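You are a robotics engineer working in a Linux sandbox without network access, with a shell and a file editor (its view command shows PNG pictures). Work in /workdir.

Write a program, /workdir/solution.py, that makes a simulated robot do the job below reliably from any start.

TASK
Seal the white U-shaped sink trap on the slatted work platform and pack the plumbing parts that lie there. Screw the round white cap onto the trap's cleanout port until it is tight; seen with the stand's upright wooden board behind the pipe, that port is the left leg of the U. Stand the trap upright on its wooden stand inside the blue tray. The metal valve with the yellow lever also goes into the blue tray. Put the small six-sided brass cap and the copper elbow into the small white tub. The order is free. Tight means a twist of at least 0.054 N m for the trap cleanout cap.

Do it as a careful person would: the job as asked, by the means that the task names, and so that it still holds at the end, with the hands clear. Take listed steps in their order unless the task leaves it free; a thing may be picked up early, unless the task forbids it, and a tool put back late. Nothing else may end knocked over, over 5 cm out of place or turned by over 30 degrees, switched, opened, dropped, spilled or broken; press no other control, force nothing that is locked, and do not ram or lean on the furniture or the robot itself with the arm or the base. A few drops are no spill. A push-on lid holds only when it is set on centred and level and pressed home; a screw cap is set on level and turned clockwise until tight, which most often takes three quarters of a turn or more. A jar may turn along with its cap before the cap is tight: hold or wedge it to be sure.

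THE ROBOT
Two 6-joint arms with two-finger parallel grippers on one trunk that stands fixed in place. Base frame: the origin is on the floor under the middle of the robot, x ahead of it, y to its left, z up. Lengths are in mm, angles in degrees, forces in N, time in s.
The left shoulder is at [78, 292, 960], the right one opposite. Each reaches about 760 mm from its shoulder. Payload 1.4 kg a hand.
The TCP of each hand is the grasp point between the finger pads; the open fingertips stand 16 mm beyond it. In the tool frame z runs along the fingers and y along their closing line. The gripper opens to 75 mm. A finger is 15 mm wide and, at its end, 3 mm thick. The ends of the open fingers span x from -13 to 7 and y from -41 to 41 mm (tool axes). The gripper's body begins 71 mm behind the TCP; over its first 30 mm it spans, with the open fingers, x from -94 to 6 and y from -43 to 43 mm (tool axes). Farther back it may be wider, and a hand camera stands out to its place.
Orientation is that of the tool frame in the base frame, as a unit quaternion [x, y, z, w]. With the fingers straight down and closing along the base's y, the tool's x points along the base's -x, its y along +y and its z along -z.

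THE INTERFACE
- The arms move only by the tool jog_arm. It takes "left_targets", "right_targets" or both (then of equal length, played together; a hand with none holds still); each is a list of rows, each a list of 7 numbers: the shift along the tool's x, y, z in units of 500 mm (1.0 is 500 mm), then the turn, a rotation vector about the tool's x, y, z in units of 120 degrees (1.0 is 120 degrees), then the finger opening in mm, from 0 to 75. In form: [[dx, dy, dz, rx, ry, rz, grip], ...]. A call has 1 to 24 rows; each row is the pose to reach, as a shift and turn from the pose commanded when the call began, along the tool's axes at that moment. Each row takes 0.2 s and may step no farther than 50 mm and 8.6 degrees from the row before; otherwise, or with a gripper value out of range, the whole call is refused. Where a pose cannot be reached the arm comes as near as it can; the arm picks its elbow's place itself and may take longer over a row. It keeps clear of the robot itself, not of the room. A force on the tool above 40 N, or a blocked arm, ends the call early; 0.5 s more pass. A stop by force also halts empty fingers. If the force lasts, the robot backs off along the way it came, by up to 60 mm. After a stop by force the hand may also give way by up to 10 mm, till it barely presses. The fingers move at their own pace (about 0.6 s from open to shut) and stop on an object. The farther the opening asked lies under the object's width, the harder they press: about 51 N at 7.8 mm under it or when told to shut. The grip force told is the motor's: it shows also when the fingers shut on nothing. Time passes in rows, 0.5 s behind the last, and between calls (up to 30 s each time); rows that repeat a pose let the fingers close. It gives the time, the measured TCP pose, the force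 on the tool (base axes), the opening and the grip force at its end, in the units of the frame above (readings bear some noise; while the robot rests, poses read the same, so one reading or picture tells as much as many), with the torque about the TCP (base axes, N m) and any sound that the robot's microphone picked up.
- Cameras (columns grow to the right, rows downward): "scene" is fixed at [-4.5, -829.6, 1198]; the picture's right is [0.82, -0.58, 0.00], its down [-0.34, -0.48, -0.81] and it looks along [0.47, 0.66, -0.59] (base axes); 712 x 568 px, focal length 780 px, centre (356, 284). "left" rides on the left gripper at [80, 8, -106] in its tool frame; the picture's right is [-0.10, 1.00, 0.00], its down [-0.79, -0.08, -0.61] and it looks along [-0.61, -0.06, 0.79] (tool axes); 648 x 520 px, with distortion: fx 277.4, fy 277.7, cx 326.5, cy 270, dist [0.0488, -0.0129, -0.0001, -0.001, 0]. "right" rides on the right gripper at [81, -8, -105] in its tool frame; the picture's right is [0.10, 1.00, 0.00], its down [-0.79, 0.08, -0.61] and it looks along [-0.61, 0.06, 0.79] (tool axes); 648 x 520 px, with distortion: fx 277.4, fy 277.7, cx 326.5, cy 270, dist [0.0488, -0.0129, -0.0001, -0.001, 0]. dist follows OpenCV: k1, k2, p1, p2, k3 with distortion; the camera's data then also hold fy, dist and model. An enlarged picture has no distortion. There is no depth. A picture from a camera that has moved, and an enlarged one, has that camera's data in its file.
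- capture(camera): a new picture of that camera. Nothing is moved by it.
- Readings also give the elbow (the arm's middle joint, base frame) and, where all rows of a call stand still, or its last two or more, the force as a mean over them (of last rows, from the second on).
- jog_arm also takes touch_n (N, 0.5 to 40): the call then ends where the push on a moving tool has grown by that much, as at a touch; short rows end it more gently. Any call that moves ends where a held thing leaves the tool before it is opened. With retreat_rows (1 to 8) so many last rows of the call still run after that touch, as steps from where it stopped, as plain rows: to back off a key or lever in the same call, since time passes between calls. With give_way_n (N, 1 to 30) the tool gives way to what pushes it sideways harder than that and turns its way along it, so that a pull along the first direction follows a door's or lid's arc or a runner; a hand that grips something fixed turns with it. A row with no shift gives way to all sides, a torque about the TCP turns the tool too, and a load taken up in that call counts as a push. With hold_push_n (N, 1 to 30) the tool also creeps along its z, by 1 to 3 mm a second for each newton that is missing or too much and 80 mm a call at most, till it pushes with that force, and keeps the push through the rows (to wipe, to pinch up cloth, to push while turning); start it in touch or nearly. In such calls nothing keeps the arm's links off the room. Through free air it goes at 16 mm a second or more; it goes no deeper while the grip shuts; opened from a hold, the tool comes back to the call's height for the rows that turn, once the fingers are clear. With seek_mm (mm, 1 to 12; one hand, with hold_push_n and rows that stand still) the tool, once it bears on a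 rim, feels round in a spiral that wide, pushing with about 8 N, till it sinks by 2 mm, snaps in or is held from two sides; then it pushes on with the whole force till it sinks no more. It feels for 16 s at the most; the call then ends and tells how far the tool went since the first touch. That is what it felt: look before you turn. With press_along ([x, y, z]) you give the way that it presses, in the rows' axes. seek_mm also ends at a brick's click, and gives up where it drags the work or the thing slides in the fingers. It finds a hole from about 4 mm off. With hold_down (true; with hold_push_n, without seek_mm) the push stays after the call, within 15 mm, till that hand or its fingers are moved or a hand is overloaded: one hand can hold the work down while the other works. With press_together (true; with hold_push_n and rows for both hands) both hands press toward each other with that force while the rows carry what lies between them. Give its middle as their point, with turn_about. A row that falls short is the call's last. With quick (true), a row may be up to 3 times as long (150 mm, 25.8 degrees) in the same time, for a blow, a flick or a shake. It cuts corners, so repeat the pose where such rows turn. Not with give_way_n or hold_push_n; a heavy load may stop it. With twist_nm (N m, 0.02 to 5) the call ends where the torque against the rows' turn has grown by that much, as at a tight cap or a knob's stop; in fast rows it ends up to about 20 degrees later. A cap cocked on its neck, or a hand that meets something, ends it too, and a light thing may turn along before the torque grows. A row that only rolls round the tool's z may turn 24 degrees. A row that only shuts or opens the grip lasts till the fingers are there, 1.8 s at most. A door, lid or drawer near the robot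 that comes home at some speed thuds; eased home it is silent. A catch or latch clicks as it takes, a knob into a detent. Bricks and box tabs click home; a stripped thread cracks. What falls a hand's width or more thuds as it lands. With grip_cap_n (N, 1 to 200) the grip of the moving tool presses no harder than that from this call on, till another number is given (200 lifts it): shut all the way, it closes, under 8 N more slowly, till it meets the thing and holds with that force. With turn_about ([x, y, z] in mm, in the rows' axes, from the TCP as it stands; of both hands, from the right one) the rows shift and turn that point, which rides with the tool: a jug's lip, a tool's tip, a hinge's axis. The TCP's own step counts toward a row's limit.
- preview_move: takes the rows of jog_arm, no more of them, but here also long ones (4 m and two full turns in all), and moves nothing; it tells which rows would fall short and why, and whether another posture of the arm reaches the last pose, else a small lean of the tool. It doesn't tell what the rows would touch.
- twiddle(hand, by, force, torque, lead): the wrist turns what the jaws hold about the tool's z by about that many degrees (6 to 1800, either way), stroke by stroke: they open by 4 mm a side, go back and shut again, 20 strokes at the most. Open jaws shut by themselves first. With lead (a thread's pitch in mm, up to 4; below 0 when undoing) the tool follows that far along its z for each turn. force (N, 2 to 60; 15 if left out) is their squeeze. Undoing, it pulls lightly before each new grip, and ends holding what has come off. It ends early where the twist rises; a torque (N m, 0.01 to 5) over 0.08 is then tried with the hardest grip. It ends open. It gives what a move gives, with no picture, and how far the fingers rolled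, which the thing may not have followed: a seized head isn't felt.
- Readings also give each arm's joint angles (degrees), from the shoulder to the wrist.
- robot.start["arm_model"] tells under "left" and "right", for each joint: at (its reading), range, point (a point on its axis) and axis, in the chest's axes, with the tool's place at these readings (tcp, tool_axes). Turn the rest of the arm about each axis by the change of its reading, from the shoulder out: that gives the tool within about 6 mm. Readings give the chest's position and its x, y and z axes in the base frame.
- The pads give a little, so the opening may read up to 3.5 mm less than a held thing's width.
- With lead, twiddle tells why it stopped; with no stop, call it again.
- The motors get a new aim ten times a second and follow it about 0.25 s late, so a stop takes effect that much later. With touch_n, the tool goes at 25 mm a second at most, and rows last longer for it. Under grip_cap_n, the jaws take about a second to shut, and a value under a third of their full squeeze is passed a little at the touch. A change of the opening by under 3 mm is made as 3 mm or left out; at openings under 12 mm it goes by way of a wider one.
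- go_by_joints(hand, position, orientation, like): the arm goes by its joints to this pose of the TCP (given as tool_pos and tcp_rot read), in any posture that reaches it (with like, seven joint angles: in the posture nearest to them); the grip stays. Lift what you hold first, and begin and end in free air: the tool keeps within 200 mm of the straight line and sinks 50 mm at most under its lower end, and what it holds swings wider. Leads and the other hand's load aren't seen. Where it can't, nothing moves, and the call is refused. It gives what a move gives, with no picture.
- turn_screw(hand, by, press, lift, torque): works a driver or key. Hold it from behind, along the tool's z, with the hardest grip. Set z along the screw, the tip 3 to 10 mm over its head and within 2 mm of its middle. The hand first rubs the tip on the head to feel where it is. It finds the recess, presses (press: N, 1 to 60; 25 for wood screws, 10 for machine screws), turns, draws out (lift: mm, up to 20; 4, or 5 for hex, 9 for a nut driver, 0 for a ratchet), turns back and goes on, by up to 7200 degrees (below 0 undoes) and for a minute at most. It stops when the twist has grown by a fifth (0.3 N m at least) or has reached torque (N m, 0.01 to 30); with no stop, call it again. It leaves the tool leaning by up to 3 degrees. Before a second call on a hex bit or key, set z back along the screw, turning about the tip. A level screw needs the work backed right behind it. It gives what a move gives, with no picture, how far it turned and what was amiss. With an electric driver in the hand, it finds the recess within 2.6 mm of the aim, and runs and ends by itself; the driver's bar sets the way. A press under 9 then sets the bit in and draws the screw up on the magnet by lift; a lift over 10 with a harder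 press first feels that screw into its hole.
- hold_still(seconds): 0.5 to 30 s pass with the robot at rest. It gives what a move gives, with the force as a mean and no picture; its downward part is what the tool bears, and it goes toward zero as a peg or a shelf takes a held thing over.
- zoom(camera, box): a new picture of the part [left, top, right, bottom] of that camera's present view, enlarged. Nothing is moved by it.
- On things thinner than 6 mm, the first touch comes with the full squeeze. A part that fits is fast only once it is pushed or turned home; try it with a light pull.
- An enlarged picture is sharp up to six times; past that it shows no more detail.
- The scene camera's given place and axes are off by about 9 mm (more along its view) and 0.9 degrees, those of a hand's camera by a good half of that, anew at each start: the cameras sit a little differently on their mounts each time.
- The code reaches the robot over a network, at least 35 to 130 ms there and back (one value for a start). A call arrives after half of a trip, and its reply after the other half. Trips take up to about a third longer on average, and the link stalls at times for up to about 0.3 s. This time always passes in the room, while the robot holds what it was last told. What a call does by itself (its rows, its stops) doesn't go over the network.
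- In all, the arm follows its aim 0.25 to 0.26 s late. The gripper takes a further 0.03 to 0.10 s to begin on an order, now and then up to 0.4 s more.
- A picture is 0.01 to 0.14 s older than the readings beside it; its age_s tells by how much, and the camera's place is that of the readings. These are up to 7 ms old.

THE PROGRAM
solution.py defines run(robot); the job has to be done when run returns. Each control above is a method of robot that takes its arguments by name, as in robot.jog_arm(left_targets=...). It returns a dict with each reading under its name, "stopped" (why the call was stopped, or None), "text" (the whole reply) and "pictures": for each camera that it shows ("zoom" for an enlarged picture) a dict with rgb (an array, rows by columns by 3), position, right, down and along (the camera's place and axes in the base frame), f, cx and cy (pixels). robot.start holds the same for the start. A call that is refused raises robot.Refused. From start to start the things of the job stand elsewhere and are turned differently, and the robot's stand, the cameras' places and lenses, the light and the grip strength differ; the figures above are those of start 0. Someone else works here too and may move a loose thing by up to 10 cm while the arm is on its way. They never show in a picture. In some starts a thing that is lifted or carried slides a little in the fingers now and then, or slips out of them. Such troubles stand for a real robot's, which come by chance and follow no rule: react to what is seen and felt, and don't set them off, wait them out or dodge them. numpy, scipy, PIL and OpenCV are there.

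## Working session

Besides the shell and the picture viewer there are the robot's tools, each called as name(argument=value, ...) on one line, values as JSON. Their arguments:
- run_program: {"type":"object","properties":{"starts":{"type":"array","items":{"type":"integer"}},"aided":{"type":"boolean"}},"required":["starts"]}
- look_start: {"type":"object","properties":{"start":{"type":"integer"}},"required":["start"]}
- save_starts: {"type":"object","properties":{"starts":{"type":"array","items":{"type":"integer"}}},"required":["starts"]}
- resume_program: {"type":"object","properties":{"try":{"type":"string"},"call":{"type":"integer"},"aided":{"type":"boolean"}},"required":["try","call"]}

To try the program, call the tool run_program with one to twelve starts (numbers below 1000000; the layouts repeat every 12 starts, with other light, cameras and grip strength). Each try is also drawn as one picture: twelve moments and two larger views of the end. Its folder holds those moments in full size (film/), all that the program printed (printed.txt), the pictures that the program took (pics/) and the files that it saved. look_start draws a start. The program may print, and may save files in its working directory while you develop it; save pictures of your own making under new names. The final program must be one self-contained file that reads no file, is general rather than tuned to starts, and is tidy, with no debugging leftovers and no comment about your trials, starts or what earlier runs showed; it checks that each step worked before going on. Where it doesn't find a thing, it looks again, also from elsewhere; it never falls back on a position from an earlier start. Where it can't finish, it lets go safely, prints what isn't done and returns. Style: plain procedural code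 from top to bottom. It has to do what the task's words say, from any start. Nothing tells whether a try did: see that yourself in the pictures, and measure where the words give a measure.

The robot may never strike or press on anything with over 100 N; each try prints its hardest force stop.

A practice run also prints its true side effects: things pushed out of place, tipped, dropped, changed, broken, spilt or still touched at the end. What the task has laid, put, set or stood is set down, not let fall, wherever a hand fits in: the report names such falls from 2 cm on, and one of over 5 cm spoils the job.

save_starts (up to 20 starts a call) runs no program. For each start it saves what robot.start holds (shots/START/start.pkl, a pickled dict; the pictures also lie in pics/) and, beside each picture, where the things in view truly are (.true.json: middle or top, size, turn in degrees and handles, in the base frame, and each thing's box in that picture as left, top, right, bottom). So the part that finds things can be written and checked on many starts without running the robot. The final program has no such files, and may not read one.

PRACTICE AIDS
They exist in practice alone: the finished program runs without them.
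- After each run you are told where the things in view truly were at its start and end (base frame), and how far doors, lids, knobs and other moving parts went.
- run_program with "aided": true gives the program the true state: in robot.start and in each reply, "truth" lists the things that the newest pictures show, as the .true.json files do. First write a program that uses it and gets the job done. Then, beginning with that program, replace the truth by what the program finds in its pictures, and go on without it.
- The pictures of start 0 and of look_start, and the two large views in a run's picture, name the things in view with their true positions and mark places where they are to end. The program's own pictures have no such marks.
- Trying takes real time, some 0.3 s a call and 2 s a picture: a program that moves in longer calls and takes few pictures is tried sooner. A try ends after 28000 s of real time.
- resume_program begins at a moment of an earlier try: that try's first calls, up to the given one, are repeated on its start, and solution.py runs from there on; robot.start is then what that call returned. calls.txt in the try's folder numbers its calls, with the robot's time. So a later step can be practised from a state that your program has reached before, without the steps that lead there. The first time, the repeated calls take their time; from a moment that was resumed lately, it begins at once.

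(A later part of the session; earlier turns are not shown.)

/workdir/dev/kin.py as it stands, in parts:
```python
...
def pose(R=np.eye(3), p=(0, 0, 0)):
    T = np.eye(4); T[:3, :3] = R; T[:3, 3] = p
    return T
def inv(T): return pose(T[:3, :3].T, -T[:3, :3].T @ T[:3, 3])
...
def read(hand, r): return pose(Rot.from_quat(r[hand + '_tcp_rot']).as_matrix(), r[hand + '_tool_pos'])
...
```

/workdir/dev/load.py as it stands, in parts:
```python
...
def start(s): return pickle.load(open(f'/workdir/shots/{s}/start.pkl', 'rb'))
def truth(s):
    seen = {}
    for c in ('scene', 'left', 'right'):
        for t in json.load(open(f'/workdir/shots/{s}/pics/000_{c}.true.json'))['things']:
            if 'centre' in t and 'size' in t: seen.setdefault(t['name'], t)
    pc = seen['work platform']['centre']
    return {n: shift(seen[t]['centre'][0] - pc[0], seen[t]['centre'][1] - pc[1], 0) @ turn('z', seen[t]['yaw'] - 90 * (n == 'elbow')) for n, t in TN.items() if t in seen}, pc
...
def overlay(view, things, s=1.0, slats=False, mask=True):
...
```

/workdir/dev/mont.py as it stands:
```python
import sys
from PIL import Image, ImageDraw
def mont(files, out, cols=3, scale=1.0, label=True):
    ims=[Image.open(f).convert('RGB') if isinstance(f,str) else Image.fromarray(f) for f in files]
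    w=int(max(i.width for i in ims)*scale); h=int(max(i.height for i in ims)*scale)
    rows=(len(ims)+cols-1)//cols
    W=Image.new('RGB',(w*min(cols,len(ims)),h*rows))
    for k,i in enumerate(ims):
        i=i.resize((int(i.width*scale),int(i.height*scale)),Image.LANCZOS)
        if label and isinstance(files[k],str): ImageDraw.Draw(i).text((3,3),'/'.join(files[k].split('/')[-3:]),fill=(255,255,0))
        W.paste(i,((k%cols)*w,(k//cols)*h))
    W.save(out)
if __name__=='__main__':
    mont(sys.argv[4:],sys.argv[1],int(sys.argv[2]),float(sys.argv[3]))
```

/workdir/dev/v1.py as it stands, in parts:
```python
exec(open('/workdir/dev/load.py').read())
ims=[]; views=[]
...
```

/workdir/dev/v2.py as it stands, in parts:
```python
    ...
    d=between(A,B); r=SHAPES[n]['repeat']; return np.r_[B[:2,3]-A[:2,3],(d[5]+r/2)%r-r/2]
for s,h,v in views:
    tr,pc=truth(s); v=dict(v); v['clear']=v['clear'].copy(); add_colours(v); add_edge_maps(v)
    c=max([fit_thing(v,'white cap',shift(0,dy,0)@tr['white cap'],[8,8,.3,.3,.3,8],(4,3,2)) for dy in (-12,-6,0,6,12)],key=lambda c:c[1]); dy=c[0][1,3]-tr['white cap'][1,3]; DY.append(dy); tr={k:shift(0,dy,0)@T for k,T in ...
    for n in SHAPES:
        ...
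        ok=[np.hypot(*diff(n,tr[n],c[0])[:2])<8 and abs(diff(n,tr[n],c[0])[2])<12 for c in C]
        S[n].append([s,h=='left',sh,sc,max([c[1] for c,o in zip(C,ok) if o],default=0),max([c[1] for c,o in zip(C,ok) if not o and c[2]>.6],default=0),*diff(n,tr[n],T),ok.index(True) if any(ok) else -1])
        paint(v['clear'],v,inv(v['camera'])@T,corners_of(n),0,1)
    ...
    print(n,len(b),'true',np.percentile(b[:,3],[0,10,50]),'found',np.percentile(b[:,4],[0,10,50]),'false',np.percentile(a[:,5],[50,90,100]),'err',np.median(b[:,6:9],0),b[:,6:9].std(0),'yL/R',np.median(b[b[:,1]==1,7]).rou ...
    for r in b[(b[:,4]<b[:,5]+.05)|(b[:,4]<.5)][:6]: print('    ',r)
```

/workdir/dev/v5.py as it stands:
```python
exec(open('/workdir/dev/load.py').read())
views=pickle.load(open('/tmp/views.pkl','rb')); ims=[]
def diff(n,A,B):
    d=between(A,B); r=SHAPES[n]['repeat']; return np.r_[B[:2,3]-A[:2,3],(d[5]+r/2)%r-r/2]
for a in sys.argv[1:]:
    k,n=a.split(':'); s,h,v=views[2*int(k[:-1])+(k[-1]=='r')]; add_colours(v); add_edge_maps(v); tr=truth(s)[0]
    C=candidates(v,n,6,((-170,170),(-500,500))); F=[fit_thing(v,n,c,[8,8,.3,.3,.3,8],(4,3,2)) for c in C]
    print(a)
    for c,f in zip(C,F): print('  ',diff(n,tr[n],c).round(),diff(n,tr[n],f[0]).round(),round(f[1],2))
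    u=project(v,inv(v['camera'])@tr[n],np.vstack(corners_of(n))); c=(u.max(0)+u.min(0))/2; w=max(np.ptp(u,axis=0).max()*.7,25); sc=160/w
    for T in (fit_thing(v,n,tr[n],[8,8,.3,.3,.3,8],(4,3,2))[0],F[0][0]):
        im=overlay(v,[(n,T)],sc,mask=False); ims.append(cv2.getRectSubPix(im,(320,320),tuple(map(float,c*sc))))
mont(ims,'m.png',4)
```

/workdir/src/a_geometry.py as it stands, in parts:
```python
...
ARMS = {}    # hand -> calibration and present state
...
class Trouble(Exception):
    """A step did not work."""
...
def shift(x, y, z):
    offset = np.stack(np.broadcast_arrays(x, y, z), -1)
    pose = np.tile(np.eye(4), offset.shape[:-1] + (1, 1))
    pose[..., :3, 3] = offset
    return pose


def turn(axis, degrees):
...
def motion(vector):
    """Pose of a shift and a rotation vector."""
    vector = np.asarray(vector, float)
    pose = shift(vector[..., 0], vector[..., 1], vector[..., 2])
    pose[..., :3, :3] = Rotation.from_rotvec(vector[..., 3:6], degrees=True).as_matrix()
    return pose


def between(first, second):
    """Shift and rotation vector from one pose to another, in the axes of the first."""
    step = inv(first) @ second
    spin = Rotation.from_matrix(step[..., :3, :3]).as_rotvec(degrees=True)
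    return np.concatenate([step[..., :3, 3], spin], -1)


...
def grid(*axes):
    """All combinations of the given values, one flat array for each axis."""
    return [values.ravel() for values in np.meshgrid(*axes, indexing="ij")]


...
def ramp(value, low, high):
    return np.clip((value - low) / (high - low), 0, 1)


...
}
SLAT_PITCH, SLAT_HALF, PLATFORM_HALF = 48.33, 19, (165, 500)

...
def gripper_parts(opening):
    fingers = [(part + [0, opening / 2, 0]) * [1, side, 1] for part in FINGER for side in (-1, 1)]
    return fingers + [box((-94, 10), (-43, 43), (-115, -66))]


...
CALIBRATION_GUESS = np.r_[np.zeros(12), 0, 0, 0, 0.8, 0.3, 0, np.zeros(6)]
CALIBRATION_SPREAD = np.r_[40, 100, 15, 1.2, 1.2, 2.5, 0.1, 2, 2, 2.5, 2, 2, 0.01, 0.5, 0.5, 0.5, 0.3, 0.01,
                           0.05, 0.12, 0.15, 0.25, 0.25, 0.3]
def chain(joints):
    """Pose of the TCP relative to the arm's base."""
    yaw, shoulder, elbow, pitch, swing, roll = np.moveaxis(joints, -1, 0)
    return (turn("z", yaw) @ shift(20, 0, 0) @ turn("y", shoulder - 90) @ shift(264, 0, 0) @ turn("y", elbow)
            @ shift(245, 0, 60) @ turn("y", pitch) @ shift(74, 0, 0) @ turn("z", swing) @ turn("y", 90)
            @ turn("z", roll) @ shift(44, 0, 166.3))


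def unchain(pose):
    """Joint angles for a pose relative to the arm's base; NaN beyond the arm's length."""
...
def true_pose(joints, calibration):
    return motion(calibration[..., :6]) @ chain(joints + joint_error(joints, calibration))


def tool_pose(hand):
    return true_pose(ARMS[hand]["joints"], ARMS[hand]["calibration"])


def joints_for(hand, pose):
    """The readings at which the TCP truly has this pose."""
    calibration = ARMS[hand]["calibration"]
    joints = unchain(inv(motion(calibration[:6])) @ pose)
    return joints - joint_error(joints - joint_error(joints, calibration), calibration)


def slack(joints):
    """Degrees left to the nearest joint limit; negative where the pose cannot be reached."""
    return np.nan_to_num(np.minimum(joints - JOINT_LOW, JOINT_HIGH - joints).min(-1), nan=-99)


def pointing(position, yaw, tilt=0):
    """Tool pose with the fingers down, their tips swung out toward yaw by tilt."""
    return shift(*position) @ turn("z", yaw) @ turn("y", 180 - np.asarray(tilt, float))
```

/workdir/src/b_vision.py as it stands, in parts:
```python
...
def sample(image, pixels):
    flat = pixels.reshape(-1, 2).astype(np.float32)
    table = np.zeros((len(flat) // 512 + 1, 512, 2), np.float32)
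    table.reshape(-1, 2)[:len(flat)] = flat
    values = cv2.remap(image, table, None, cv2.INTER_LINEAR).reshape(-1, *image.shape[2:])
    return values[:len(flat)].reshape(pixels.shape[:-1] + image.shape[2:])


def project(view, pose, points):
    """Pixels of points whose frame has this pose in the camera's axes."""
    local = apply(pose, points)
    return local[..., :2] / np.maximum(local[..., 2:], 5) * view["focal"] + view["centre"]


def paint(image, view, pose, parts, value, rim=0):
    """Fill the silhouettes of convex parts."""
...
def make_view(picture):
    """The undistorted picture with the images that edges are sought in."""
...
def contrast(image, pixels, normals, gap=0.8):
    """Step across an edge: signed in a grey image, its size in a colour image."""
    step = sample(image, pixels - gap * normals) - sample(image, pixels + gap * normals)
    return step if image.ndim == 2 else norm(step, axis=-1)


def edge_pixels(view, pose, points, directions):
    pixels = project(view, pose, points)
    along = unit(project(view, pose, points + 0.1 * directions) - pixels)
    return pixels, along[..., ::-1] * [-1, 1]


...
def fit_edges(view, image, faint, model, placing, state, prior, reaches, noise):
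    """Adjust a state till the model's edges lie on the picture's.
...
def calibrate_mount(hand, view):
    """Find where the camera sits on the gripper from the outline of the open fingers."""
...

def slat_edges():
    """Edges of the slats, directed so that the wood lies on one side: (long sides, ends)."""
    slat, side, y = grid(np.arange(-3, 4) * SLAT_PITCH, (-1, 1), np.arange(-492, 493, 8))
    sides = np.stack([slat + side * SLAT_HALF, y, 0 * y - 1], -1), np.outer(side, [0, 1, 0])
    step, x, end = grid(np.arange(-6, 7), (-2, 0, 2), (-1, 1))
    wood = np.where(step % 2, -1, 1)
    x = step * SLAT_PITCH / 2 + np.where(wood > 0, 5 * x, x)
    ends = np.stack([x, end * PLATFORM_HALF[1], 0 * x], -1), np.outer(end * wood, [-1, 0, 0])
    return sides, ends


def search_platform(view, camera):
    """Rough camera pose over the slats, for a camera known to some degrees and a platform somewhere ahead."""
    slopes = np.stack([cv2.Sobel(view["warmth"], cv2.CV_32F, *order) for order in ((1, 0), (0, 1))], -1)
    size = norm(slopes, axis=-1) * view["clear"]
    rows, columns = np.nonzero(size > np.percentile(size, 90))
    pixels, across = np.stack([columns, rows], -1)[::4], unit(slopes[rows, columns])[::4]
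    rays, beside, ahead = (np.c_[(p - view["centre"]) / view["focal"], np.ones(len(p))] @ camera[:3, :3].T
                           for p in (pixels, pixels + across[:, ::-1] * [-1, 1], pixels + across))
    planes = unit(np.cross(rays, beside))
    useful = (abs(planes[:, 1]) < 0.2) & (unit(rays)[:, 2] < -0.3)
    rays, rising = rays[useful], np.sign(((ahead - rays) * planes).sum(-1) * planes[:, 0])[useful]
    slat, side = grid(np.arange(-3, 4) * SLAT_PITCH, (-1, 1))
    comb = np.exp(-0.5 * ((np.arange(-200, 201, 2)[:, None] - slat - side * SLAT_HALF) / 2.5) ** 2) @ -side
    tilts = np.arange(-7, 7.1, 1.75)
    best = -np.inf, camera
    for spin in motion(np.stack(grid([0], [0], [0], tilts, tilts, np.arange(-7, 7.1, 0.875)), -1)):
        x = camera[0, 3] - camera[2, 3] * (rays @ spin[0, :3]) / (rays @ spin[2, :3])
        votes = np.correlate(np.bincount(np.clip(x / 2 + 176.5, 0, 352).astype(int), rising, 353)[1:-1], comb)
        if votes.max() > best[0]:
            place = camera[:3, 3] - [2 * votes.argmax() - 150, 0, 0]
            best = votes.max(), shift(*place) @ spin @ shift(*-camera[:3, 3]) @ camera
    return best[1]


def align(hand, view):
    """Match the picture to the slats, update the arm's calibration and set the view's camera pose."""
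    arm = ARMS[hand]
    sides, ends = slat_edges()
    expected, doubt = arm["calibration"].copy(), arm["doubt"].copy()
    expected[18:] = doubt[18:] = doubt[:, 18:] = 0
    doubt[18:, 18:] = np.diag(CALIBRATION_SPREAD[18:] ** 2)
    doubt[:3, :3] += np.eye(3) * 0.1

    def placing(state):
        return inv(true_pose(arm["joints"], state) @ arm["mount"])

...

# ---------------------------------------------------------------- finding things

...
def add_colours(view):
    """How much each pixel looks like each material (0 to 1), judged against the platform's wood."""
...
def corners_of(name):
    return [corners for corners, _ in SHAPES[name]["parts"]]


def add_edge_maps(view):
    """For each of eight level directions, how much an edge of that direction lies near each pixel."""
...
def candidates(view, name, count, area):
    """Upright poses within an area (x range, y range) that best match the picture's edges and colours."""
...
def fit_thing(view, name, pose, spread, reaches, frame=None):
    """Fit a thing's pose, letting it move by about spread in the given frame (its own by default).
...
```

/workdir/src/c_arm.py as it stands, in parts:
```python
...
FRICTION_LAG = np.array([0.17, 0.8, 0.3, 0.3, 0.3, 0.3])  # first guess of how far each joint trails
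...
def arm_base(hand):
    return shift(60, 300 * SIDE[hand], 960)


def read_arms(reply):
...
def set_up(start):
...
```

```bash
cd /workdir; python3 - <<'EOF'
s=open('src/a_geometry.py').read()
s=s.replace("SLAT_PITCH, SLAT_HALF, PLATFORM_HALF = 48.33, 19, (165, 500)","SLAT_PITCH, SLAT_HALF, PLATFORM_HALF = 48.6, 18.8, (165, 500)")
open('src/a_geometry.py','w').write(s)
s=open('src/b_vision.py').read()
s=s.replace("def slat_edges():","def slat_edges(camera_x):").replace("    sides = np.stack([slat + side * SLAT_HALF, y, 0 * y - 1], -1), np.outer(side, [0, 1, 0])","    depth = np.where(side * (camera_x - slat) > 0, 2, 1)  # the rounded edge shows lower on the camera's side\n    sides = np.stack([slat + side * SLAT_HALF, y, -depth], -1), np.outer(side, [0, 1, 0])")
s=s.replace("sides, ends = slat_edges()",'sides, ends = slat_edges((tool_pose(hand) @ arm["mount"])[0, 3])')
open('src/b_vision.py','w').write(s)
s=open('dev/load.py').read().replace("slat_edges()","slat_edges(view['camera'][0,3])"); open('dev/load.py','w').write(s)
s=open('dev/v2.py').read()
a=s.index("    c=max("); b=s.index("DY.append")
s=s[:a]+"    dy=max((-12,-8,-4,0,4,8,12),key=lambda dy:sum(np.prod(fit_thing(v,n,shift(0,dy,0)@T,[.01]*6,(2,))[1:]) for n,T in tr.items())); "+s[b:]
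s=s.replace("|(b[:,4]<.5)]","|(b[:,4]<.8*b[:,3])]").replace("S[n].append([s,","S[n].append([i,").replace("for s,h,v in views:","for i,(s,h,v) in enumerate(views):\n    if not v['aligned']: print('unaligned',i); continue")
open('dev/v2.py','w').write(s)
s=open('dev/v5.py').read().replace("views[2*int(k[:-1])+(k[-1]=='r')]","views[int(k)]"); open('dev/v5.py','w').write(s)
EOF
python3 dev/v1.py | grep False;  python3 dev/v2.py
```

```text
003_start3 right False [ 0. -0.  0.  0.  0. -0.] [ -14. -236.  306.]
unaligned 109
2.468272370558519 [ 0  4  0  0 -4  0  0 -4  0  0 -4 -4  0  4  4  4 -4 -4 -4  0 -4  4 -4  4 -4  4  4  4 -4  0 -4 -4  0  0  0 -4  0  0 -4  4  0  0 -4 -8 -8  0 -4 -4 -4  8 -4 -4  0 -4 -4  0 -4 -4 -4  8  4  8  8  8  4  4
  4  8  4  8  8  8  4  4  4  4  4  4 -4 -4 -4 -4 -4 -4 -4  0 -4  0  0 -4  0 -4 -4  0  0  0  0  0  0  0  4  4  4  0  4  4  4  4  4  4  0  4  0  0  0  4  4  8  8  4  0 -4 -4  0  0  0  0  0 -4]
tray 50 true [0.29 0.59 0.83] found [0.   0.34 0.84] false [0.4  0.65 0.82] err [ 0.29  0.58 -0.  ] [1.02 1.28 0.36] yL/R 0.8 0.5 rank [ 4 43  1  0  0  0  2]
     [ 7.    0.    0.79  0.43  0.51  0.82  0.27 -1.23 -0.06  5.  ]
     [11.    0.    1.    0.6   0.    0.76 -0.37  2.97 -0.   -1.  ]
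     [14.    1.    0.73  0.39  0.    0.75  0.17 -0.95 -0.13 -1.  ]
     [16.    1.    0.71  0.67  0.    0.75 -2.8   1.73 -0.65 -1.  ]
     [26.    1.    0.73  0.29  0.35  0.7  -2.28  0.04 -0.92  5.  ]
     [35.    0.    0.97  0.59  0.    0.78 -1.    3.1  -0.18 -1.  ]
tub 57 true [0.43 0.88 0.92] found [0.   0.86 0.92] false [0.65 0.77 0.97] err [-0.56  0.03  0.05] [0.68 1.29 0.61] yL/R -0.2 0.7 rank [ 2 53  1  0  1]
     [24.    1.    0.76  0.98  0.77  0.86  0.44 -1.04 -0.26  1.  ]
     [26.    1.    0.72  0.5   0.    0.97 -1.25 -0.84  0.39 -1.  ]
     [42.    1.    0.98  0.92  0.89  0.86 -0.19  0.11 -0.5   0.  ]
     [49.    1.    0.79  0.43  0.    0.61  1.52 -0.7   0.57 -1.  ]
     [56.    1.    0.97  0.97  0.97  0.94  0.55  0.03 -0.24  0.  ]
trap 81 true [0.29 0.8  0.85] found [0.   0.75 0.84] false [0.54 0.65 0.77] err [0.66 0.34 0.25] [0.49 1.38 0.38] yL/R -0.6 1.3 rank [ 1 79  1]
     [14.    1.    0.85  0.29  0.    0.65  0.32 -0.06 -0.54 -1.  ]
valve 84 true [0.   0.49 0.56] found [0.   0.35 0.5 ] false [0.21 0.32 0.49] err [-0.78  0.34  0.18] [0.75 1.09 0.9 ] yL/R -0.0 1.2 rank [ 3 62 13  2  4]
     [ 7.    0.    1.    0.5   0.36  0.13 -0.08  2.66  2.04  0.  ]
     [ 8.    1.    0.97  0.46  0.22  0.   -1.7   0.27  1.1   3.  ]
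     [14.    1.    1.    0.    0.    0.49 -1.58 -0.04  1.88 -1.  ]
     [23.    0.    1.    0.5   0.38  0.19  0.31 -0.2   0.54  0.  ]
     [26.    1.    0.85  0.    0.    0.48 -0.48 -0.16  2.57 -1.  ]
     [34.    1.    1.    0.62  0.38  0.29 -1.23 -1.9   0.64  0.  ]
elbow 73 true [0.   0.37 0.53] found [0.   0.27 0.51] false [0.21 0.32 0.56] err [-0.04 -0.81 -0.04] [0.71 1.28 1.14] yL/R -0.6 -1.2 rank [ 5 61  6  1]
     [3.   0.   0.76 0.21 0.21 0.35 0.27 0.7  3.56 1.  ]
     [ 5.    0.    0.72  0.28  0.19  0.24 -0.92 -1.88 -2.82  1.  ]
     [ 9.    0.    0.8   0.55  0.43  0.35  0.06 -1.44 -2.36  1.  ]
     [11.    0.    1.    0.44  0.31  0.28 -0.08 -1.3  -1.18  0.  ]
     [14.    1.    1.    0.    0.    0.54 -0.72 -0.37 -0.76 -1.  ]
     [19.    0.    1.    0.58  0.42  0.31 -0.59 -0.8   0.75  0.  ]
white cap 94 true [0.06 0.87 0.91] found [0.   0.84 0.9 ] false [0.44 0.58 0.91] err [-0.07 -0.04 -0.2 ] [0.39 1.34 1.11] yL/R -0.0 -0.1 rank [ 2 91  0  1]
     [ 3.    0.    1.    0.9   0.65  0.73 -0.08 -2.74 -1.25  2.  ]
     [14.    1.    1.    0.1   0.    0.88  1.93 -0.01 -1.86 -1.  ]
     [26.    1.    1.    0.06  0.    0.91  1.26 -1.58  2.91 -1.  ]
brass cap 72 true [0.   0.71 0.8 ] found [0.   0.7  0.79] false [0.57 0.75 0.85] err [-0.03 -0.36  0.4 ] [0.56 1.17 2.13] yL/R -0.3 -0.6 rank [ 3 67  1  1]
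     [ 0.    1.    1.    0.73  0.71  0.66  0.84 -0.24  0.66  0.  ]
     [ 5.    0.    1.    0.74  0.73  0.69  0.48 -0.79 -1.7   0.  ]
     [14.    1.    1.    0.    0.    0.85 -0.87  0.26 -2.05 -1.  ]
     [22.    1.    1.    0.87  0.72  0.75  0.61  0.    1.81  0.  ]
     [26.    1.    1.    0.    0.    0.82 -0.02  1.46  0.12 -1.  ]
     [30.    1.    1.    0.76  0.73  0.68  1.15  0.75  5.05  0.  ]
```

```bash
cd /workdir; python3 - <<'EOF'
s=open('src/b_vision.py').read()
a=s.index("def slat_edges("); b=s.index("def search_platform(")
s=s[:a]+'''def slat_edges(camera_x):
    """The long edges of the slats, directed so that the wood lies on the same side of each."""
    slat, side, y = grid(SLATS, (-1, 1), np.arange(-492, 493, 8))
    depth = np.where(side * (camera_x - slat) > 0, 2, 1)  # a rounded edge shows lower on the camera's side
    return np.stack([slat + side * SLAT_HALF, y, -depth], -1), np.outer(side, [0, 1, 0])


'''+s[b:]
s=s.replace("grid(np.arange(-3, 4) * SLAT_PITCH,","grid(SLATS,")
a=s.index("def align("); b=s.index("# ---------------------------------------------------------------- finding")
s=s[:a]+'''def platform_middle(view, camera):
    """The y of the middle of the wood, for a camera whose y is not yet known."""
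    ys = np.arange(-800, 801, 2)
    pixels = project(view, inv(camera), np.stack(grid(SLATS, ys, [0]), -1)).reshape(len(SLATS), len(ys), 2)
    red, _, blue = np.moveaxis(sample(view["tone"], pixels), -1, 0)
    clear = sample(view["clear"], pixels) > 0.99
    wood = np.median((red - blue)[clear & (abs(ys) < 400)])
    votes = (np.clip(red - blue - wood + 0.2, -0.05, 0.05) * clear).sum(0)
    return ys[np.convolve(votes, np.ones(PLATFORM_HALF[1] + 5), "same").argmax()]


def align(hand, view):
    """Match the picture to the slats, update the arm's calibration and set the view's camera pose."""
    arm = ARMS[hand]
    expected, doubt = arm["calibration"].copy(), arm["doubt"].copy()
    expected[18:] = doubt[18:] = doubt[:, 18:] = 0
    doubt[18:, 18:] = np.diag(CALIBRATION_SPREAD[18:] ** 2)
    doubt[:3, :3] += np.eye(3) * 0.1

    def placing(state):
        return inv(true_pose(arm["joints"], state) @ arm["mount"])

    def fit(state):
        state, known, offsets = fit_edges(view, view["warmth"], 0.08, lambda pose: slat_edges(inv(pose)[0, 3]),
                                          placing, state, (expected, inv(doubt)), (14, 8, 4, 3), 3)
        return state, known, (offsets < 1).sum() > max(60, 0.3 * len(offsets))

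    state, known, view["aligned"] = fit(expected)
    if not arm["aligned"]:
        camera = inv(placing(expected))
        rough = search_platform(view, camera) @ inv(camera) @ motion(expected[:6])
        state, known, view["aligned"] = fit(np.r_[between(np.eye(4), rough), expected[6:]])
        if view["aligned"]:
            state[1] -= platform_middle(view, inv(placing(state)))
    if view["aligned"]:
        arm.update(calibration=state, doubt=inv(known), aligned=True)
    view["camera"] = tool_pose(hand) @ arm["mount"]


'''+s[b:]
open('src/b_vision.py','w').write(s)
s=open('src/a_geometry.py').read()
s=s.replace("SLAT_PITCH, SLAT_HALF, PLATFORM_HALF = 48.6, 18.8, (165, 500)","SLATS, SLAT_HALF, PLATFORM_HALF = 48.6 * np.arange(-3, 4), 18.8, (165, 500)")
s=s.replace("np.r_[40, 100, 15,","np.r_[80, 5, 15,")
open('src/a_geometry.py','w').write(s)
s=open('dev/load.py').read().replace("e[0], (0, 255, 0)) for e in slat_edges(view['camera'][0,3])]","slat_edges(view['camera'][0,3])[0], (0, 255, 0))]"); open('dev/load.py','w').write(s)
EOF
python3 dev/v1.py | grep False; cat > dev/v9.py <<'EOF'
exec(open('/workdir/dev/load.py').read())
views=pickle.load(open('/tmp/views.pkl','rb')); DY=[]
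for s,h,v in views[:40]:
    tr=truth(s)[0]; add_colours(v)
    DY.append(max(range(-40,41,4),key=lambda dy:sum(np.prod(fit_thing(v,n,shift(0,dy,0)@tr[n],[.01]*6,(2,))[1:]) for n in ('white cap','trap'))))
print(DY)
mont([overlay(views[i][2],[],1,True) for i in (109,14)],'m.png',2)
EOF
python3 dev/v9.py
```

```text
003_start3 right False [0. 0. 0. 0. 0. 0.] [ -15. -472.  306.]
[4, 0, 0, -8, -4, -8, 4, 0, 0, -4, 0, -24, 0, 20, 16, -4, -4, 36, -8, 16, -8, 0, -4, 0, 0, 0, 40, 0, 0, -4, 0, -36, 0, 0, -4, 20, 4, 40, 4, -4]
```

View /workdir/m.png

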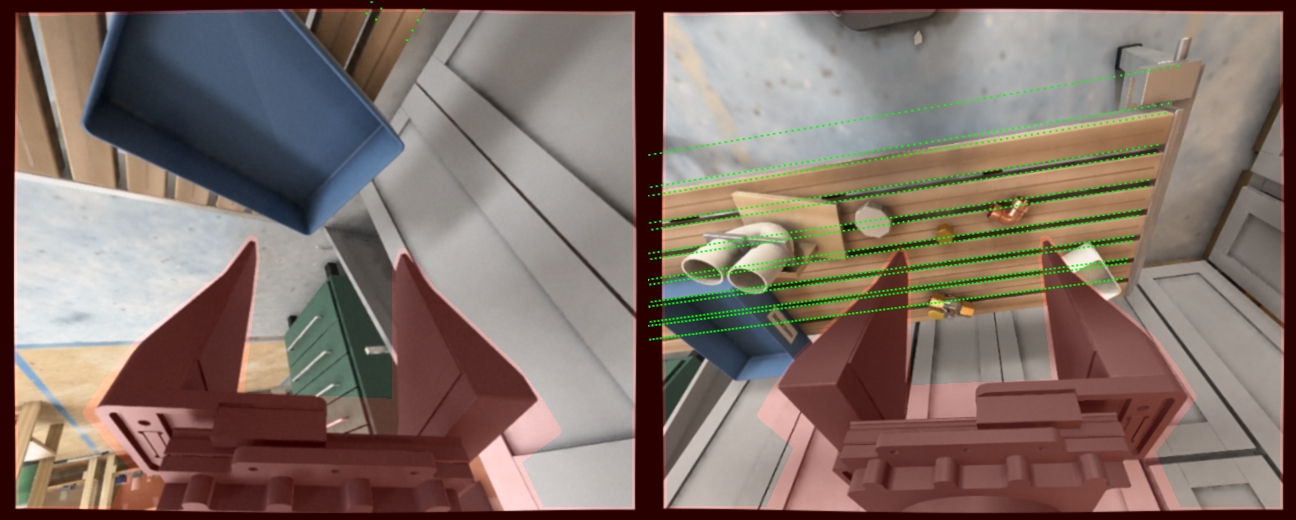

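```bash
cd /workdir; python3 - <<'EOF'
s=open('src/b_vision.py').read()
a=s.index("def platform_middle("); b=s.index("def align(")
s=s[:a]+'''def platform_middle(view, camera):
    """The x and y of the middle of the slats, for a camera that may be out by whole slats and along them."""
    xs, ys = (SLATS[1] - SLATS[0]) * np.arange(-5, 6), np.arange(-800, 801, 4)
    slat, y, side = grid(xs, ys, (-1, 1))
    pixels, normals = edge_pixels(view, inv(camera), np.stack([slat + side * SLAT_HALF, y, 0 * y - 1], -1),
                                  np.outer(side, [0, 1, 0]))
    steps = np.clip(contrast(view["warmth"], pixels, normals, 1.2), -0.1, 0.1) - 0.015
    votes = (steps * sample(view["clear"], pixels)).reshape(len(xs), len(ys), 2).sum(-1)
    votes = cv2.blur(votes, (PLATFORM_HALF[1] // 2 + 1, len(SLATS)), borderType=cv2.BORDER_CONSTANT)
    i, j = np.unravel_index(votes.argmax(), votes.shape)
    return xs[i], ys[j]


'''+s[b:]
s=s.replace("state[1] -= platform_middle(view, inv(placing(state)))","state[:2] -= platform_middle(view, inv(placing(state)))\n            expected[1] = state[1]\n            state, known, view[\"aligned\"] = fit(state)")
s=s.replace("(offsets < 1).sum() > max(60, 0.3 * len(offsets))","(offsets < 0.5).sum() > max(40, 0.4 * (offsets < 9).sum())")
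open('src/b_vision.py','w').write(s)
EOF
python3 dev/v1.py > /tmp/o.txt; grep False /tmp/o.txt; head -40 /tmp/o.txt | sed 's/.*\] \[/[/' | cut -d']' -f1 | tr '\n' ' '; python3 dev/v9.py
```

```text
003_start0 left False [-0.  0.  0.  0. -0. -0.] [ -5. 251. 322.]
[9. 1. 0. [14.  5.  6. [-14. -15.  -5. [-14.  -3.  -9. [ -6. -13.  -4. [-23.  47. -10. [-13.  -5.  -9. [-12.  -1.  -9. [-6.  5. -6. [-9.  9. -4. [ 5.  5. -1. [-8.  1. -5. [-15.  -7.  -6. [-10.  -3.  -5. [-1. -1. -3. [-11.  19.  -6. [-24.  -9. -13. [-6.  3. -3. [-3. -5. -3. [-10.   7.  -4. [  4. -13.   4. [-11.  19.  -3. [12. -3.  6. [-2. 17.  1. [18.  1.  7. [12.  1.  5. [-11. -11.  -5. [-3.  5. -1. [-5. -5. -3. [-22.   3. -11. [-4. -9. -1. [-11.  -5.  -8. [-3.  5. -4. [-6.  9. -4. [-0.  5. -4. [-8.  1. -6. [-17.  -7.  -8. [-10.  -7.  -7. [-2. -1. -3. [-12.  15.  -4. [-4, 8, -4, 0, -12, 40, 0, 0, 0, 4, -8, 0, -4, 4, -4, 4, -4, -4, -4, 4, -8, 8, -8, 8, -8, 4, -4, 8, -4, 0, -8, 0, -4, 8, -4, 0, -4, 0, -4, 4]
```

```bash
cd /workdir; python3 - <<'EOF'
s=open('src/b_vision.py').read()
s=s.replace("(offsets < 0.5).sum() > max(40, 0.4 * (offsets < 9).sum())","(offsets < 0.8).sum() > max(40, 0.45 * (offsets < 9).sum())")
open('src/b_vision.py','w').write(s)
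EOF
python3 dev/v1.py | grep False
cat >> src/c_arm.py <<'EOF'


def jump(robot, hand, joints):
    """Go by the robot's own joint motion, which also makes the commanded pose known."""
    pose = arm_base(hand) @ chain(joints)
    read_arms(robot.go_by_joints(hand=hand, position=pose[:3, 3].tolist(),
                                 orientation=Rotation.from_matrix(pose[:3, :3]).as_quat().tolist()))
    ARMS[hand]["command"] = joints


def row_lengths(joints, pace, spin):
    steps = between(chain(joints[:-1]), chain(joints[1:]))
    return np.maximum(norm(steps[:, :3], axis=1) / pace, norm(steps[:, 3:], axis=1) / spin)


def send(robot, hand, commands, **options):
    """Play joint commands as rows of jog_arm; returns the last reply."""
    arm = ARMS[hand]
    if arm["command"] is None:
        jump(robot, hand, arm["joints"])
    corners = np.vstack([arm["command"], commands])
    commands = np.vstack([np.linspace(a, b, int(length) + 2)[1:]
                          for a, b, length in zip(corners, corners[1:], row_lengths(corners, 45, 8))])
    for first in range(0, len(commands), 24):
        part = commands[first:first + 24]
        rows = between(chain(arm["command"]), chain(part)) / np.repeat([500, 120], 3)
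        reply = robot.jog_arm(**{hand + "_targets": np.c_[rows, [arm["grip"]] * len(rows)].tolist()}, **options)
        read_arms(reply)
        arm["command"] = part[-1]
        if reply["stopped"] or abs(arm["joints"] - part[-1]).max() > 6:
            arm["command"] = None
            break
    return reply


def follow(robot, hand, path, pace=30, free=True):
    """Move through joint readings, leading each joint by what friction makes it trail.

    A move through free air also measures that lag anew.
    """
    arm = ARMS[hand]
    corners = np.vstack([arm["joints"], path])
    fine = np.vstack([corners[0]] + [np.linspace(a, b, 5)[1:] for a, b in zip(corners, corners[1:])])
    travelled = np.r_[0, np.cumsum(row_lengths(fine, pace, 6) + 1e-6)]
    share = np.linspace(0, 1, int(1.3 * travelled[-1]) + 2)[1:]
    share = share - 0.1 * np.sin(2 * np.pi * share)
    commands, anchor = [], arm["joints"]
    for joints in np.stack([np.interp(share * travelled[-1], travelled, angles) for angles in fine.T], -1):
        moving = abs(joints - anchor) > 0.04
        arm["heading"] = np.where(moving, joints > anchor, arm["heading"])
        anchor = np.where(moving, joints, anchor)
        commands.append(joints + arm["lag"][arm["heading"], range(6)])
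    reply = send(robot, hand, commands)
    if arm["command"] is None:
        raise Trouble(f"the {hand} arm was held up ({reply['stopped']})")
    if free:
        lag = np.clip(arm["command"] - arm["joints"], -4 * FRICTION_LAG, 4 * FRICTION_LAG)
        arm["lag"][arm["heading"], range(6)] += 0.8 * (lag - arm["lag"][arm["heading"], range(6)])
    return reply


def straight(start, end):
    """Poses along the straight way from one pose to another."""
    step = between(start, end)
    count = int(max(norm(step[:3]) / 10, norm(step[3:]) / 4)) + 1
    return start @ motion(np.linspace(0, 1, count + 1)[1:, None] * step)


def move(robot, hand, pose, pace=20, tolerance=3.0, free=True):
    """Move the TCP straight to a pose, and correct till it is there."""
    for _ in range(5):
        path = joints_for(hand, straight(tool_pose(hand), pose))
        if slack(path).min() < -1:
            raise Trouble(f"the {hand} arm cannot reach")
        reply = follow(robot, hand, path, pace, free)
        miss = between(tool_pose(hand), pose)
        if norm(miss[:3]) + 1.5 * norm(miss[3:]) < tolerance or not free:
            break
    return reply


def set_grip(robot, hand, opening, **options):
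    arm = ARMS[hand]
    arm["grip"] = float(np.clip(opening, 0, 75))
    return send(robot, hand, [arm["joints"] if arm["command"] is None else arm["command"]] * 3, **options)


# ---------------------------------------------------------------- looking

TYPICAL_SCORE = {"tray": 0.83, "tub": 0.92, "trap": 0.85, "valve": 0.55, "elbow": 0.52, "white cap": 0.9,
                 "brass cap": 0.8}
LOOKALIKES = {"tub": ["trap"], "white cap": ["trap", "tub"], "brass cap": ["valve"]}
PLATFORM_AREA = (-170, 170), (-540, 540)
LYING = [8, 8, 0.4, 0.4, 0.4, 8]  # how freely a thing's pose is fitted while it lies on the platform


def look(robot, hand):
    """A new picture of a hand's camera, matched to the platform."""
    arm = ARMS[hand]
    view = make_view(robot.capture(camera=hand)["pictures"][hand])
    if not arm["aligned"]:
        calibrate_mount(hand, view)
    paint(view["clear"], view, inv(arm["mount"]), gripper_parts(arm["opening"]), 0, 3)
    view["unladen"] = view["clear"].copy()
    if arm["held"]:
        paint(view["clear"], view, inv(arm["mount"]) @ arm["hold"], corners_of(arm["held"]), 0, 3)
    align(hand, view)
    add_colours(view)
    return view


def locate(view, name, reach=None):
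    """Best pose of a thing in the picture, within reach of where it was last seen, and how sure it is (about 1)."""
    if "edge maps" not in view:
        add_edge_maps(view)
    view = dict(view, clear=view["clear"].copy())
    for other in LOOKALIKES.get(name, []):
        if other in THINGS:
            paint(view["clear"], view, inv(view["camera"]) @ THINGS[other], corners_of(other), 0, 1)
    area = PLATFORM_AREA if reach is None else THINGS[name][:2, 3:] + [-reach, reach]
    poses = candidates(view, name, 5, area) + ([THINGS[name]] if name in THINGS else [])
    fits = [fit_thing(view, name, pose, LYING, (4, 3, 2, 1.5)) for pose in poses]
    return max([(pose, score / TYPICAL_SCORE[name] * ramp(share, 0.15, 0.55)) for pose, score, share in fits],
               key=lambda fit: fit[1], default=(None, 0))
EOF
cat > dev/hook.py <<'EOF'


# ---- dev hook
import pickle, time, traceback
np.set_printoptions(precision=1, suppress=True, linewidth=200)
TN = {'tray': 'parts tray', 'tub': 'small white tub', 'trap': 'sink trap', 'valve': 'ball valve', 'elbow': 'copper elbow', 'white cap': 'trap cleanout cap', 'brass cap': 'brass test cap'}
class Rec:
    def __init__(s, robot):
        s.r = robot; s.start = robot.start; s.Refused = robot.Refused; s.log = [('start', {}, robot.start)]; s.truth = robot.start.get('truth')
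    def __getattr__(s, name):
        def call(**kw):
            try: r = getattr(s.r, name)(**kw)
            except s.r.Refused as e:
                s.log.append((name, kw, str(e))); raise
            q = dict(r)
            if r.get('pictures'): q['pictures'] = {k: dict(p, rgb=cv2.imencode('.png', p['rgb'])[1]) for k, p in r['pictures'].items()}
            s.log.append((name, kw, q)); s.truth = r.get('truth') or s.truth
            return r
        return call
_run = run
def run(robot):
    rec = Rec(robot)
    try: _run(rec)
    except Exception: print(traceback.format_exc())
    pickle.dump(rec.log, open('log.pkl', 'wb'))
EOF
cat > dev/x1.py <<'EOF'

def extras(r): return {k: v for k, v in r.items() if not (k.startswith(('left_', 'right_', 'chest')) or k in ('text', 'pictures', 'truth', 'time_s')) and v}
def yaw_of(T): return np.degrees(np.arctan2(T[1, 0], T[0, 0]))
def tell(robot, tag, r=None):
    h = 'right'; tr = {t['name']: t for t in robot.truth if 'centre' in t}
    s = ' '.join(f"{n}:{tr[TN[n]]['centre']},{tr[TN[n]].get('yaw')},{tr[TN[n]].get('tilt')}" for n in ('white cap', 'trap') if TN[n] in tr)
    T = tool_pose(h); print(tag, T[:3, 3], round(yaw_of(T)), s, *([] if r is None else [np.array(r[h + '_ft_force']), r[h + '_wrist_torque'], r[h + '_opening'], r[h + '_finger_force'], extras(r)]))
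def prep(robot):
    set_up(robot.start); h = 'right'; arm = ARMS[h]
    jump(robot, 'left', unchain(inv(arm_base('left')) @ pointing((250, 420, 830), 25)))
    jump(robot, h, unchain(inv(arm_base(h)) @ pointing((410, -250, 860), 0, 8)))
    v = look(robot, h)
    for p, y, t in (((-60, 0, 300), 20, 5), ((-60, -80, 230), -30, 0)):
        follow(robot, h, [joints_for(h, pointing(p, y, t))]); v = look(robot, h)
        for n in ('trap', 'white cap'):
            T, q = locate(v, n); THINGS[n] = T; print(n, T[:3, 3], round(yaw_of(T)), round(q, 2))
    def grasp():
        C = THINGS['white cap'] @ turn('z', 22.5 + 45 * np.arange(8)) @ pointing((0, 0, 17), 0)
        return C[np.argmin(abs(joints_for(h, C)[:, 5] + 30))]
    move(robot, h, shift(0, 0, 150) @ grasp()); move(robot, h, shift(0, 0, 50) @ grasp())
    v = look(robot, h); THINGS['white cap'], q = locate(v, 'white cap', 120); print(q)
    G = grasp(); move(robot, h, shift(0, 0, 25) @ G, tolerance=1); move(robot, h, shift(0, 0, 3) @ G, 10, 1)
    r = set_grip(robot, h, 0, grip_cap_n=25); r = set_grip(robot, h, 0); tell(robot, 'gripped', r)
    arm.update(held='white cap', hold=inv(tool_pose(h)) @ THINGS['white cap']); print('hold', between(np.eye(4), arm['hold'] @ turn('x', 180)))
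    move(robot, h, shift(0, 0, 165) @ G)
    def target(dz): 
        P = THINGS['trap'] @ shift(PORT_X, 0, PORT_Z + dz)
        C = shift(*P[:3, 3]) @ turn('z', np.arange(0, 360, 5)) @ inv(arm['hold'])
        return C[np.argmin(abs(np.nan_to_num(joints_for(h, C)[:, 5], nan=999) + 70))]
    move(robot, h, target(30))
    for dz in (12, 5):
        v = look(robot, h)
        T, sc, sh = fit_thing(dict(v, clear=v['unladen']), 'white cap', tool_pose(h) @ arm['hold'], [3, 1, 2, 1, 3, 1], (4, 3, 2, 1), tool_pose(h)); 
        print('inhand', between(arm['hold'], inv(tool_pose(h)) @ T), sc, sh); arm['hold'] = inv(tool_pose(h)) @ T
        T, sc, sh = fit_thing(v, 'trap', THINGS['trap'], LYING, (4, 3, 2, 1)); print('trap', between(THINGS['trap'], T), sc, sh); THINGS['trap'] = T
        move(robot, h, target(dz), 10, 1)
    look(robot, h); tell(robot, 'over port')
    return h, arm
def run(robot):
    h, arm = prep(robot)
    T = tool_pose(h)
    for dz in (3, 6, 9, 12, 15):
        r = move(robot, h, shift(0, 0, -dz) @ T, 5, free=False); look(robot, h); tell(robot, f'down {dz}', r)
    T = shift(0, 0, -15) @ T; axis = shift(*(T @ arm['hold'])[:3, 3])
    for a in (30, 60, 90, 135):
        r = follow(robot, h, joints_for(h, axis @ turn('z', -np.linspace(a - 30, a, 7)) @ inv(axis) @ T), free=False); look(robot, h); tell(robot, f'turn {a}', r)
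    r = set_grip(robot, h, 70); tell(robot, 'open', r)
    move(robot, h, shift(0, 0, 40) @ tool_pose(h)); look(robot, h); tell(robot, 'end')
    jump(robot, h, arm['joints']); tell(robot, 'resync')
EOF
cat src/[a-c]_*.py dev/x1.py dev/hook.py > solution.py
```

```text
(no output)
```

run_program(starts=[0], aided=true)

```text
start 0: the program ran to its end; ended at 16 s after 9 calls; force stops 0; side effects: none; picture: runs/006_start0/film.png
truly, at the start (base frame, mm): sink trap middle [451.0, -105.0, 565.0], turned -79.0 degrees; parts tray top [581.0, -391.0, 503.0], turned -78.0 degrees; brass test cap middle [356.0, 226.0, 510.0], turned 83.0 degrees; small white tub middle [636.0, 260.0, 525.0], turned 179.0 degrees; copper elbow middle [371.0, 144.0, 512.0], turned -54.0 degrees; ball valve middle [564.0, 124.0, 522.0], turned -19.0 degrees; parts tray middle [581.0, -391.0, 530.0], turned -78.0 degrees; trap cleanout cap middle [420.0, 30.0, 509.0], turned 0.0 degrees; ball valve lever middle [578.0, 119.0, 548.0], turned to 0.0 degrees (shut 90.0, open 0.0); work platform middle [503.0, -51.0, 460.0], turned 90.0 degrees
truly, at the end (base frame, mm): sink trap middle [451.0, -105.0, 565.0], turned -79.0 degrees; parts tray top [581.0, -391.0, 503.0], turned -78.0 degrees; brass test cap middle [356.0, 226.0, 510.0], turned 83.0 degrees; small white tub middle [636.0, 260.0, 525.0], turned 179.0 degrees; copper elbow middle [371.0, 144.0, 512.0], turned -54.0 degrees; ball valve middle [564.0, 124.0, 522.0], turned -19.0 degrees; parts tray middle [581.0, -391.0, 530.0], turned -78.0 degrees; trap cleanout cap middle [420.0, 30.0, 509.0], turned 0.0 degrees; work platform middle [503.0, -51.0, 460.0], turned 90.0 degrees; ball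 valve lever middle [578.0, 119.0, 548.0], turned to 0.0 degrees (shut 90.0, open 0.0)
truly, parts that move: ball valve lever turns from 90 (shut) to 0 (open) degrees: 0 at the start, 0 to 0 on the way, 0 at the end
trap [-51.2 -46.4   0.1] -78 1.02
white cap [-82.8  88.3  -0. ] 0 1.02
trap [-51.2 -47.5   0.2] -79 1.03
white cap [-83.1  87.4  -0. ] 0 1.01
Traceback (most recent call last):
  File "solution.py", line 848, in run
    try: _run(rec)
         ~~~~^^^^^
  File "solution.py", line 816, in run
    h, arm = prep(robot)
             ~~~~^^^^^^^
  File "solution.py", line 796, in prep
    move(robot, h, shift(0, 0, 150) @ grasp()); move(robot, h, shift(0, 0, 50) @ grasp())
                                                ~~~~^^^^^^^^^^^^^^^^^^^^^^^^^^^^^^^^^^^^^
  File "solution.py", line 726, in move
    raise Trouble(f"the {hand} arm cannot reach")
<run_path>.Trouble: the right arm cannot reach
```

```bash
cd /workdir; sed -i 's/return C\[np.argmin(abs(joints_for(h, C)\[:, 5\] + 30))\]/return C[np.argmax(slack(joints_for(h, C)) - 3 * (joints_for(h, shift(0, 0, 100) @ C)[:, 5] > 0))]/' dev/x1.py; cat src/[a-c]_*.py dev/x1.py dev/hook.py > solution.py
```

```text
(no output)
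```

run_program(starts=[0], aided=true)

```text
start 0: the program ran to its end; ended at 16 s after 12 calls; force stops 0; side effects: none; picture: runs/007_start0/film.png
truly, at the start (base frame, mm): sink trap middle [451.0, -105.0, 565.0], turned -79.0 degrees; parts tray top [581.0, -391.0, 503.0], turned -78.0 degrees; brass test cap middle [356.0, 226.0, 510.0], turned 83.0 degrees; small white tub middle [636.0, 260.0, 525.0], turned 179.0 degrees; copper elbow middle [371.0, 144.0, 512.0], turned -54.0 degrees; ball valve middle [564.0, 124.0, 522.0], turned -19.0 degrees; parts tray middle [581.0, -391.0, 530.0], turned -78.0 degrees; trap cleanout cap middle [420.0, 30.0, 509.0], turned 0.0 degrees; ball valve lever middle [578.0, 119.0, 548.0], turned to 0.0 degrees (shut 90.0, open 0.0); work platform middle [503.0, -51.0, 460.0], turned 90.0 degrees
truly, at the end (base frame, mm): sink trap middle [451.0, -105.0, 565.0], turned -79.0 degrees; parts tray top [581.0, -391.0, 503.0], turned -78.0 degrees; brass test cap middle [356.0, 226.0, 510.0], turned 83.0 degrees; small white tub middle [636.0, 260.0, 525.0], turned 179.0 degrees; copper elbow middle [371.0, 144.0, 512.0], turned -54.0 degrees; ball valve middle [564.0, 124.0, 522.0], turned -19.0 degrees; parts tray middle [581.0, -391.0, 530.0], turned -78.0 degrees; trap cleanout cap middle [420.0, 30.0, 509.0], turned 0.0 degrees; work platform middle [503.0, -51.0, 460.0], turned 90.0 degrees; ball valve lever middle [578.0, 119.0, 548.0], turned to 0.0 degrees (shut 90.0, open 0.0)
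truly, parts that move: ball valve lever turns from 90 (shut) to 0 (open) degrees: 0 at the start, 0 to 0 on the way, 0 at the end
trap [-51.2 -46.7   0.1] -78 1.03
white cap [-82.8  88.1  -0. ] 0 0.99
trap [-51.2 -48.5   0.2] -78 1.03
white cap [-83.1  86.2  -0. ] 1 1.03
1.0551525354385376
Traceback (most recent call last):
  File "solution.py", line 848, in run
    try: _run(rec)
         ~~~~^^^^^
  File "solution.py", line 816, in run
    h, arm = prep(robot)
             ~~~~^^^^^^^
  File "solution.py", line 798, in prep
    G = grasp(); move(robot, h, shift(0, 0, 25) @ G, tolerance=1); move(robot, h, shift(0, 0, 3) @ G, 10, 1)
                 ~~~~^^^^^^^^^^^^^^^^^^^^^^^^^^^^^^^^^^^^^^^^^^^^
  File "solution.py", line 726, in move
    raise Trouble(f"the {hand} arm cannot reach")
<run_path>.Trouble: the right arm cannot reach
```

```bash
cd /workdir; sed -i 's/- 3 \* (joints_for(h, shift(0, 0, 100) @ C)\[:, 5\] > 0)/- 300 * (joints_for(h, shift(0, 0, 100) @ C)[:, 5] > 0)/; s/^    move(robot, h, shift(0, 0, 150) @ grasp()); /    print(joints_for(h, grasp())); move(robot, h, shift(0, 0, 150) @ grasp()); /' dev/x1.py; cat src/[a-c]_*.py dev/x1.py dev/hook.py > solution.py
```

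```text
(no output)
```

run_program(starts=[0], aided=true)

```text
start 0: the program ran to its end; ended at 9 s after 7 calls; force stops 0; side effects: none; picture: runs/008_start0/film.png
truly, at the start (base frame, mm): sink trap middle [451.0, -105.0, 565.0], turned -79.0 degrees; parts tray top [581.0, -391.0, 503.0], turned -78.0 degrees; brass test cap middle [356.0, 226.0, 510.0], turned 83.0 degrees; small white tub middle [636.0, 260.0, 525.0], turned 179.0 degrees; copper elbow middle [371.0, 144.0, 512.0], turned -54.0 degrees; ball valve middle [564.0, 124.0, 522.0], turned -19.0 degrees; parts tray middle [581.0, -391.0, 530.0], turned -78.0 degrees; trap cleanout cap middle [420.0, 30.0, 509.0], turned 0.0 degrees; ball valve lever middle [578.0, 119.0, 548.0], turned to 0.0 degrees (shut 90.0, open 0.0); work platform middle [503.0, -51.0, 460.0], turned 90.0 degrees
truly, at the end (base frame, mm): sink trap middle [451.0, -105.0, 565.0], turned -79.0 degrees; parts tray top [581.0, -391.0, 503.0], turned -78.0 degrees; brass test cap middle [356.0, 226.0, 510.0], turned 83.0 degrees; small white tub middle [636.0, 260.0, 525.0], turned 179.0 degrees; copper elbow middle [371.0, 144.0, 512.0], turned -54.0 degrees; ball valve middle [564.0, 124.0, 522.0], turned -19.0 degrees; parts tray middle [581.0, -391.0, 530.0], turned -78.0 degrees; work platform middle [503.0, -51.0, 460.0], turned 90.0 degrees; trap cleanout cap middle [420.0, 30.0, 509.0], turned 0.0 degrees; ball valve lever middle [578.0, 119.0, 548.0], turned to 0.0 degrees (shut 90.0, open 0.0)
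truly, parts that move: ball valve lever turns from 90 (shut) to 0 (open) degrees: 0 at the start, 0 to 0 on the way, 0 at the end
trap [-51.1 -46.2   0.1] -79 1.01
white cap [-82.7  88.6  -0. ] 0 1.04
trap [-50.9 -48.2   0.1] -79 1.03
white cap [-83.1  86.3  -0.1] 0 1.02
[  48.5   96.1   51.    29.8    0.  -108.5]
Traceback (most recent call last):
  File "solution.py", line 848, in run
    try: _run(rec)
         ~~~~^^^^^
  File "solution.py", line 816, in run
    h, arm = prep(robot)
             ~~~~^^^^^^^
  File "solution.py", line 796, in prep
    print(joints_for(h, grasp())); move(robot, h, shift(0, 0, 150) @ grasp()); move(robot, h, shift(0, 0, 50) @ grasp())
                                   ~~~~^^^^^^^^^^^^^^^^^^^^^^^^^^^^^^^^^^^^^^
  File "solution.py", line 726, in move
    raise Trouble(f"the {hand} arm cannot reach")
<run_path>.Trouble: the right arm cannot reach
```

```bash
cd /workdir; sed -i 's/print(joints_for(h, grasp())); move(robot, h, shift(0, 0, 150) @ grasp()); /follow(robot, h, [joints_for(h, shift(0, 0, 200) @ grasp())]); /; s/^    move(robot, h, target(30))/    follow(robot, h, [joints_for(h, target(35))])/' dev/x1.py; cat src/[a-c]_*.py dev/x1.py dev/hook.py > solution.py
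```

```text
(no output)
```

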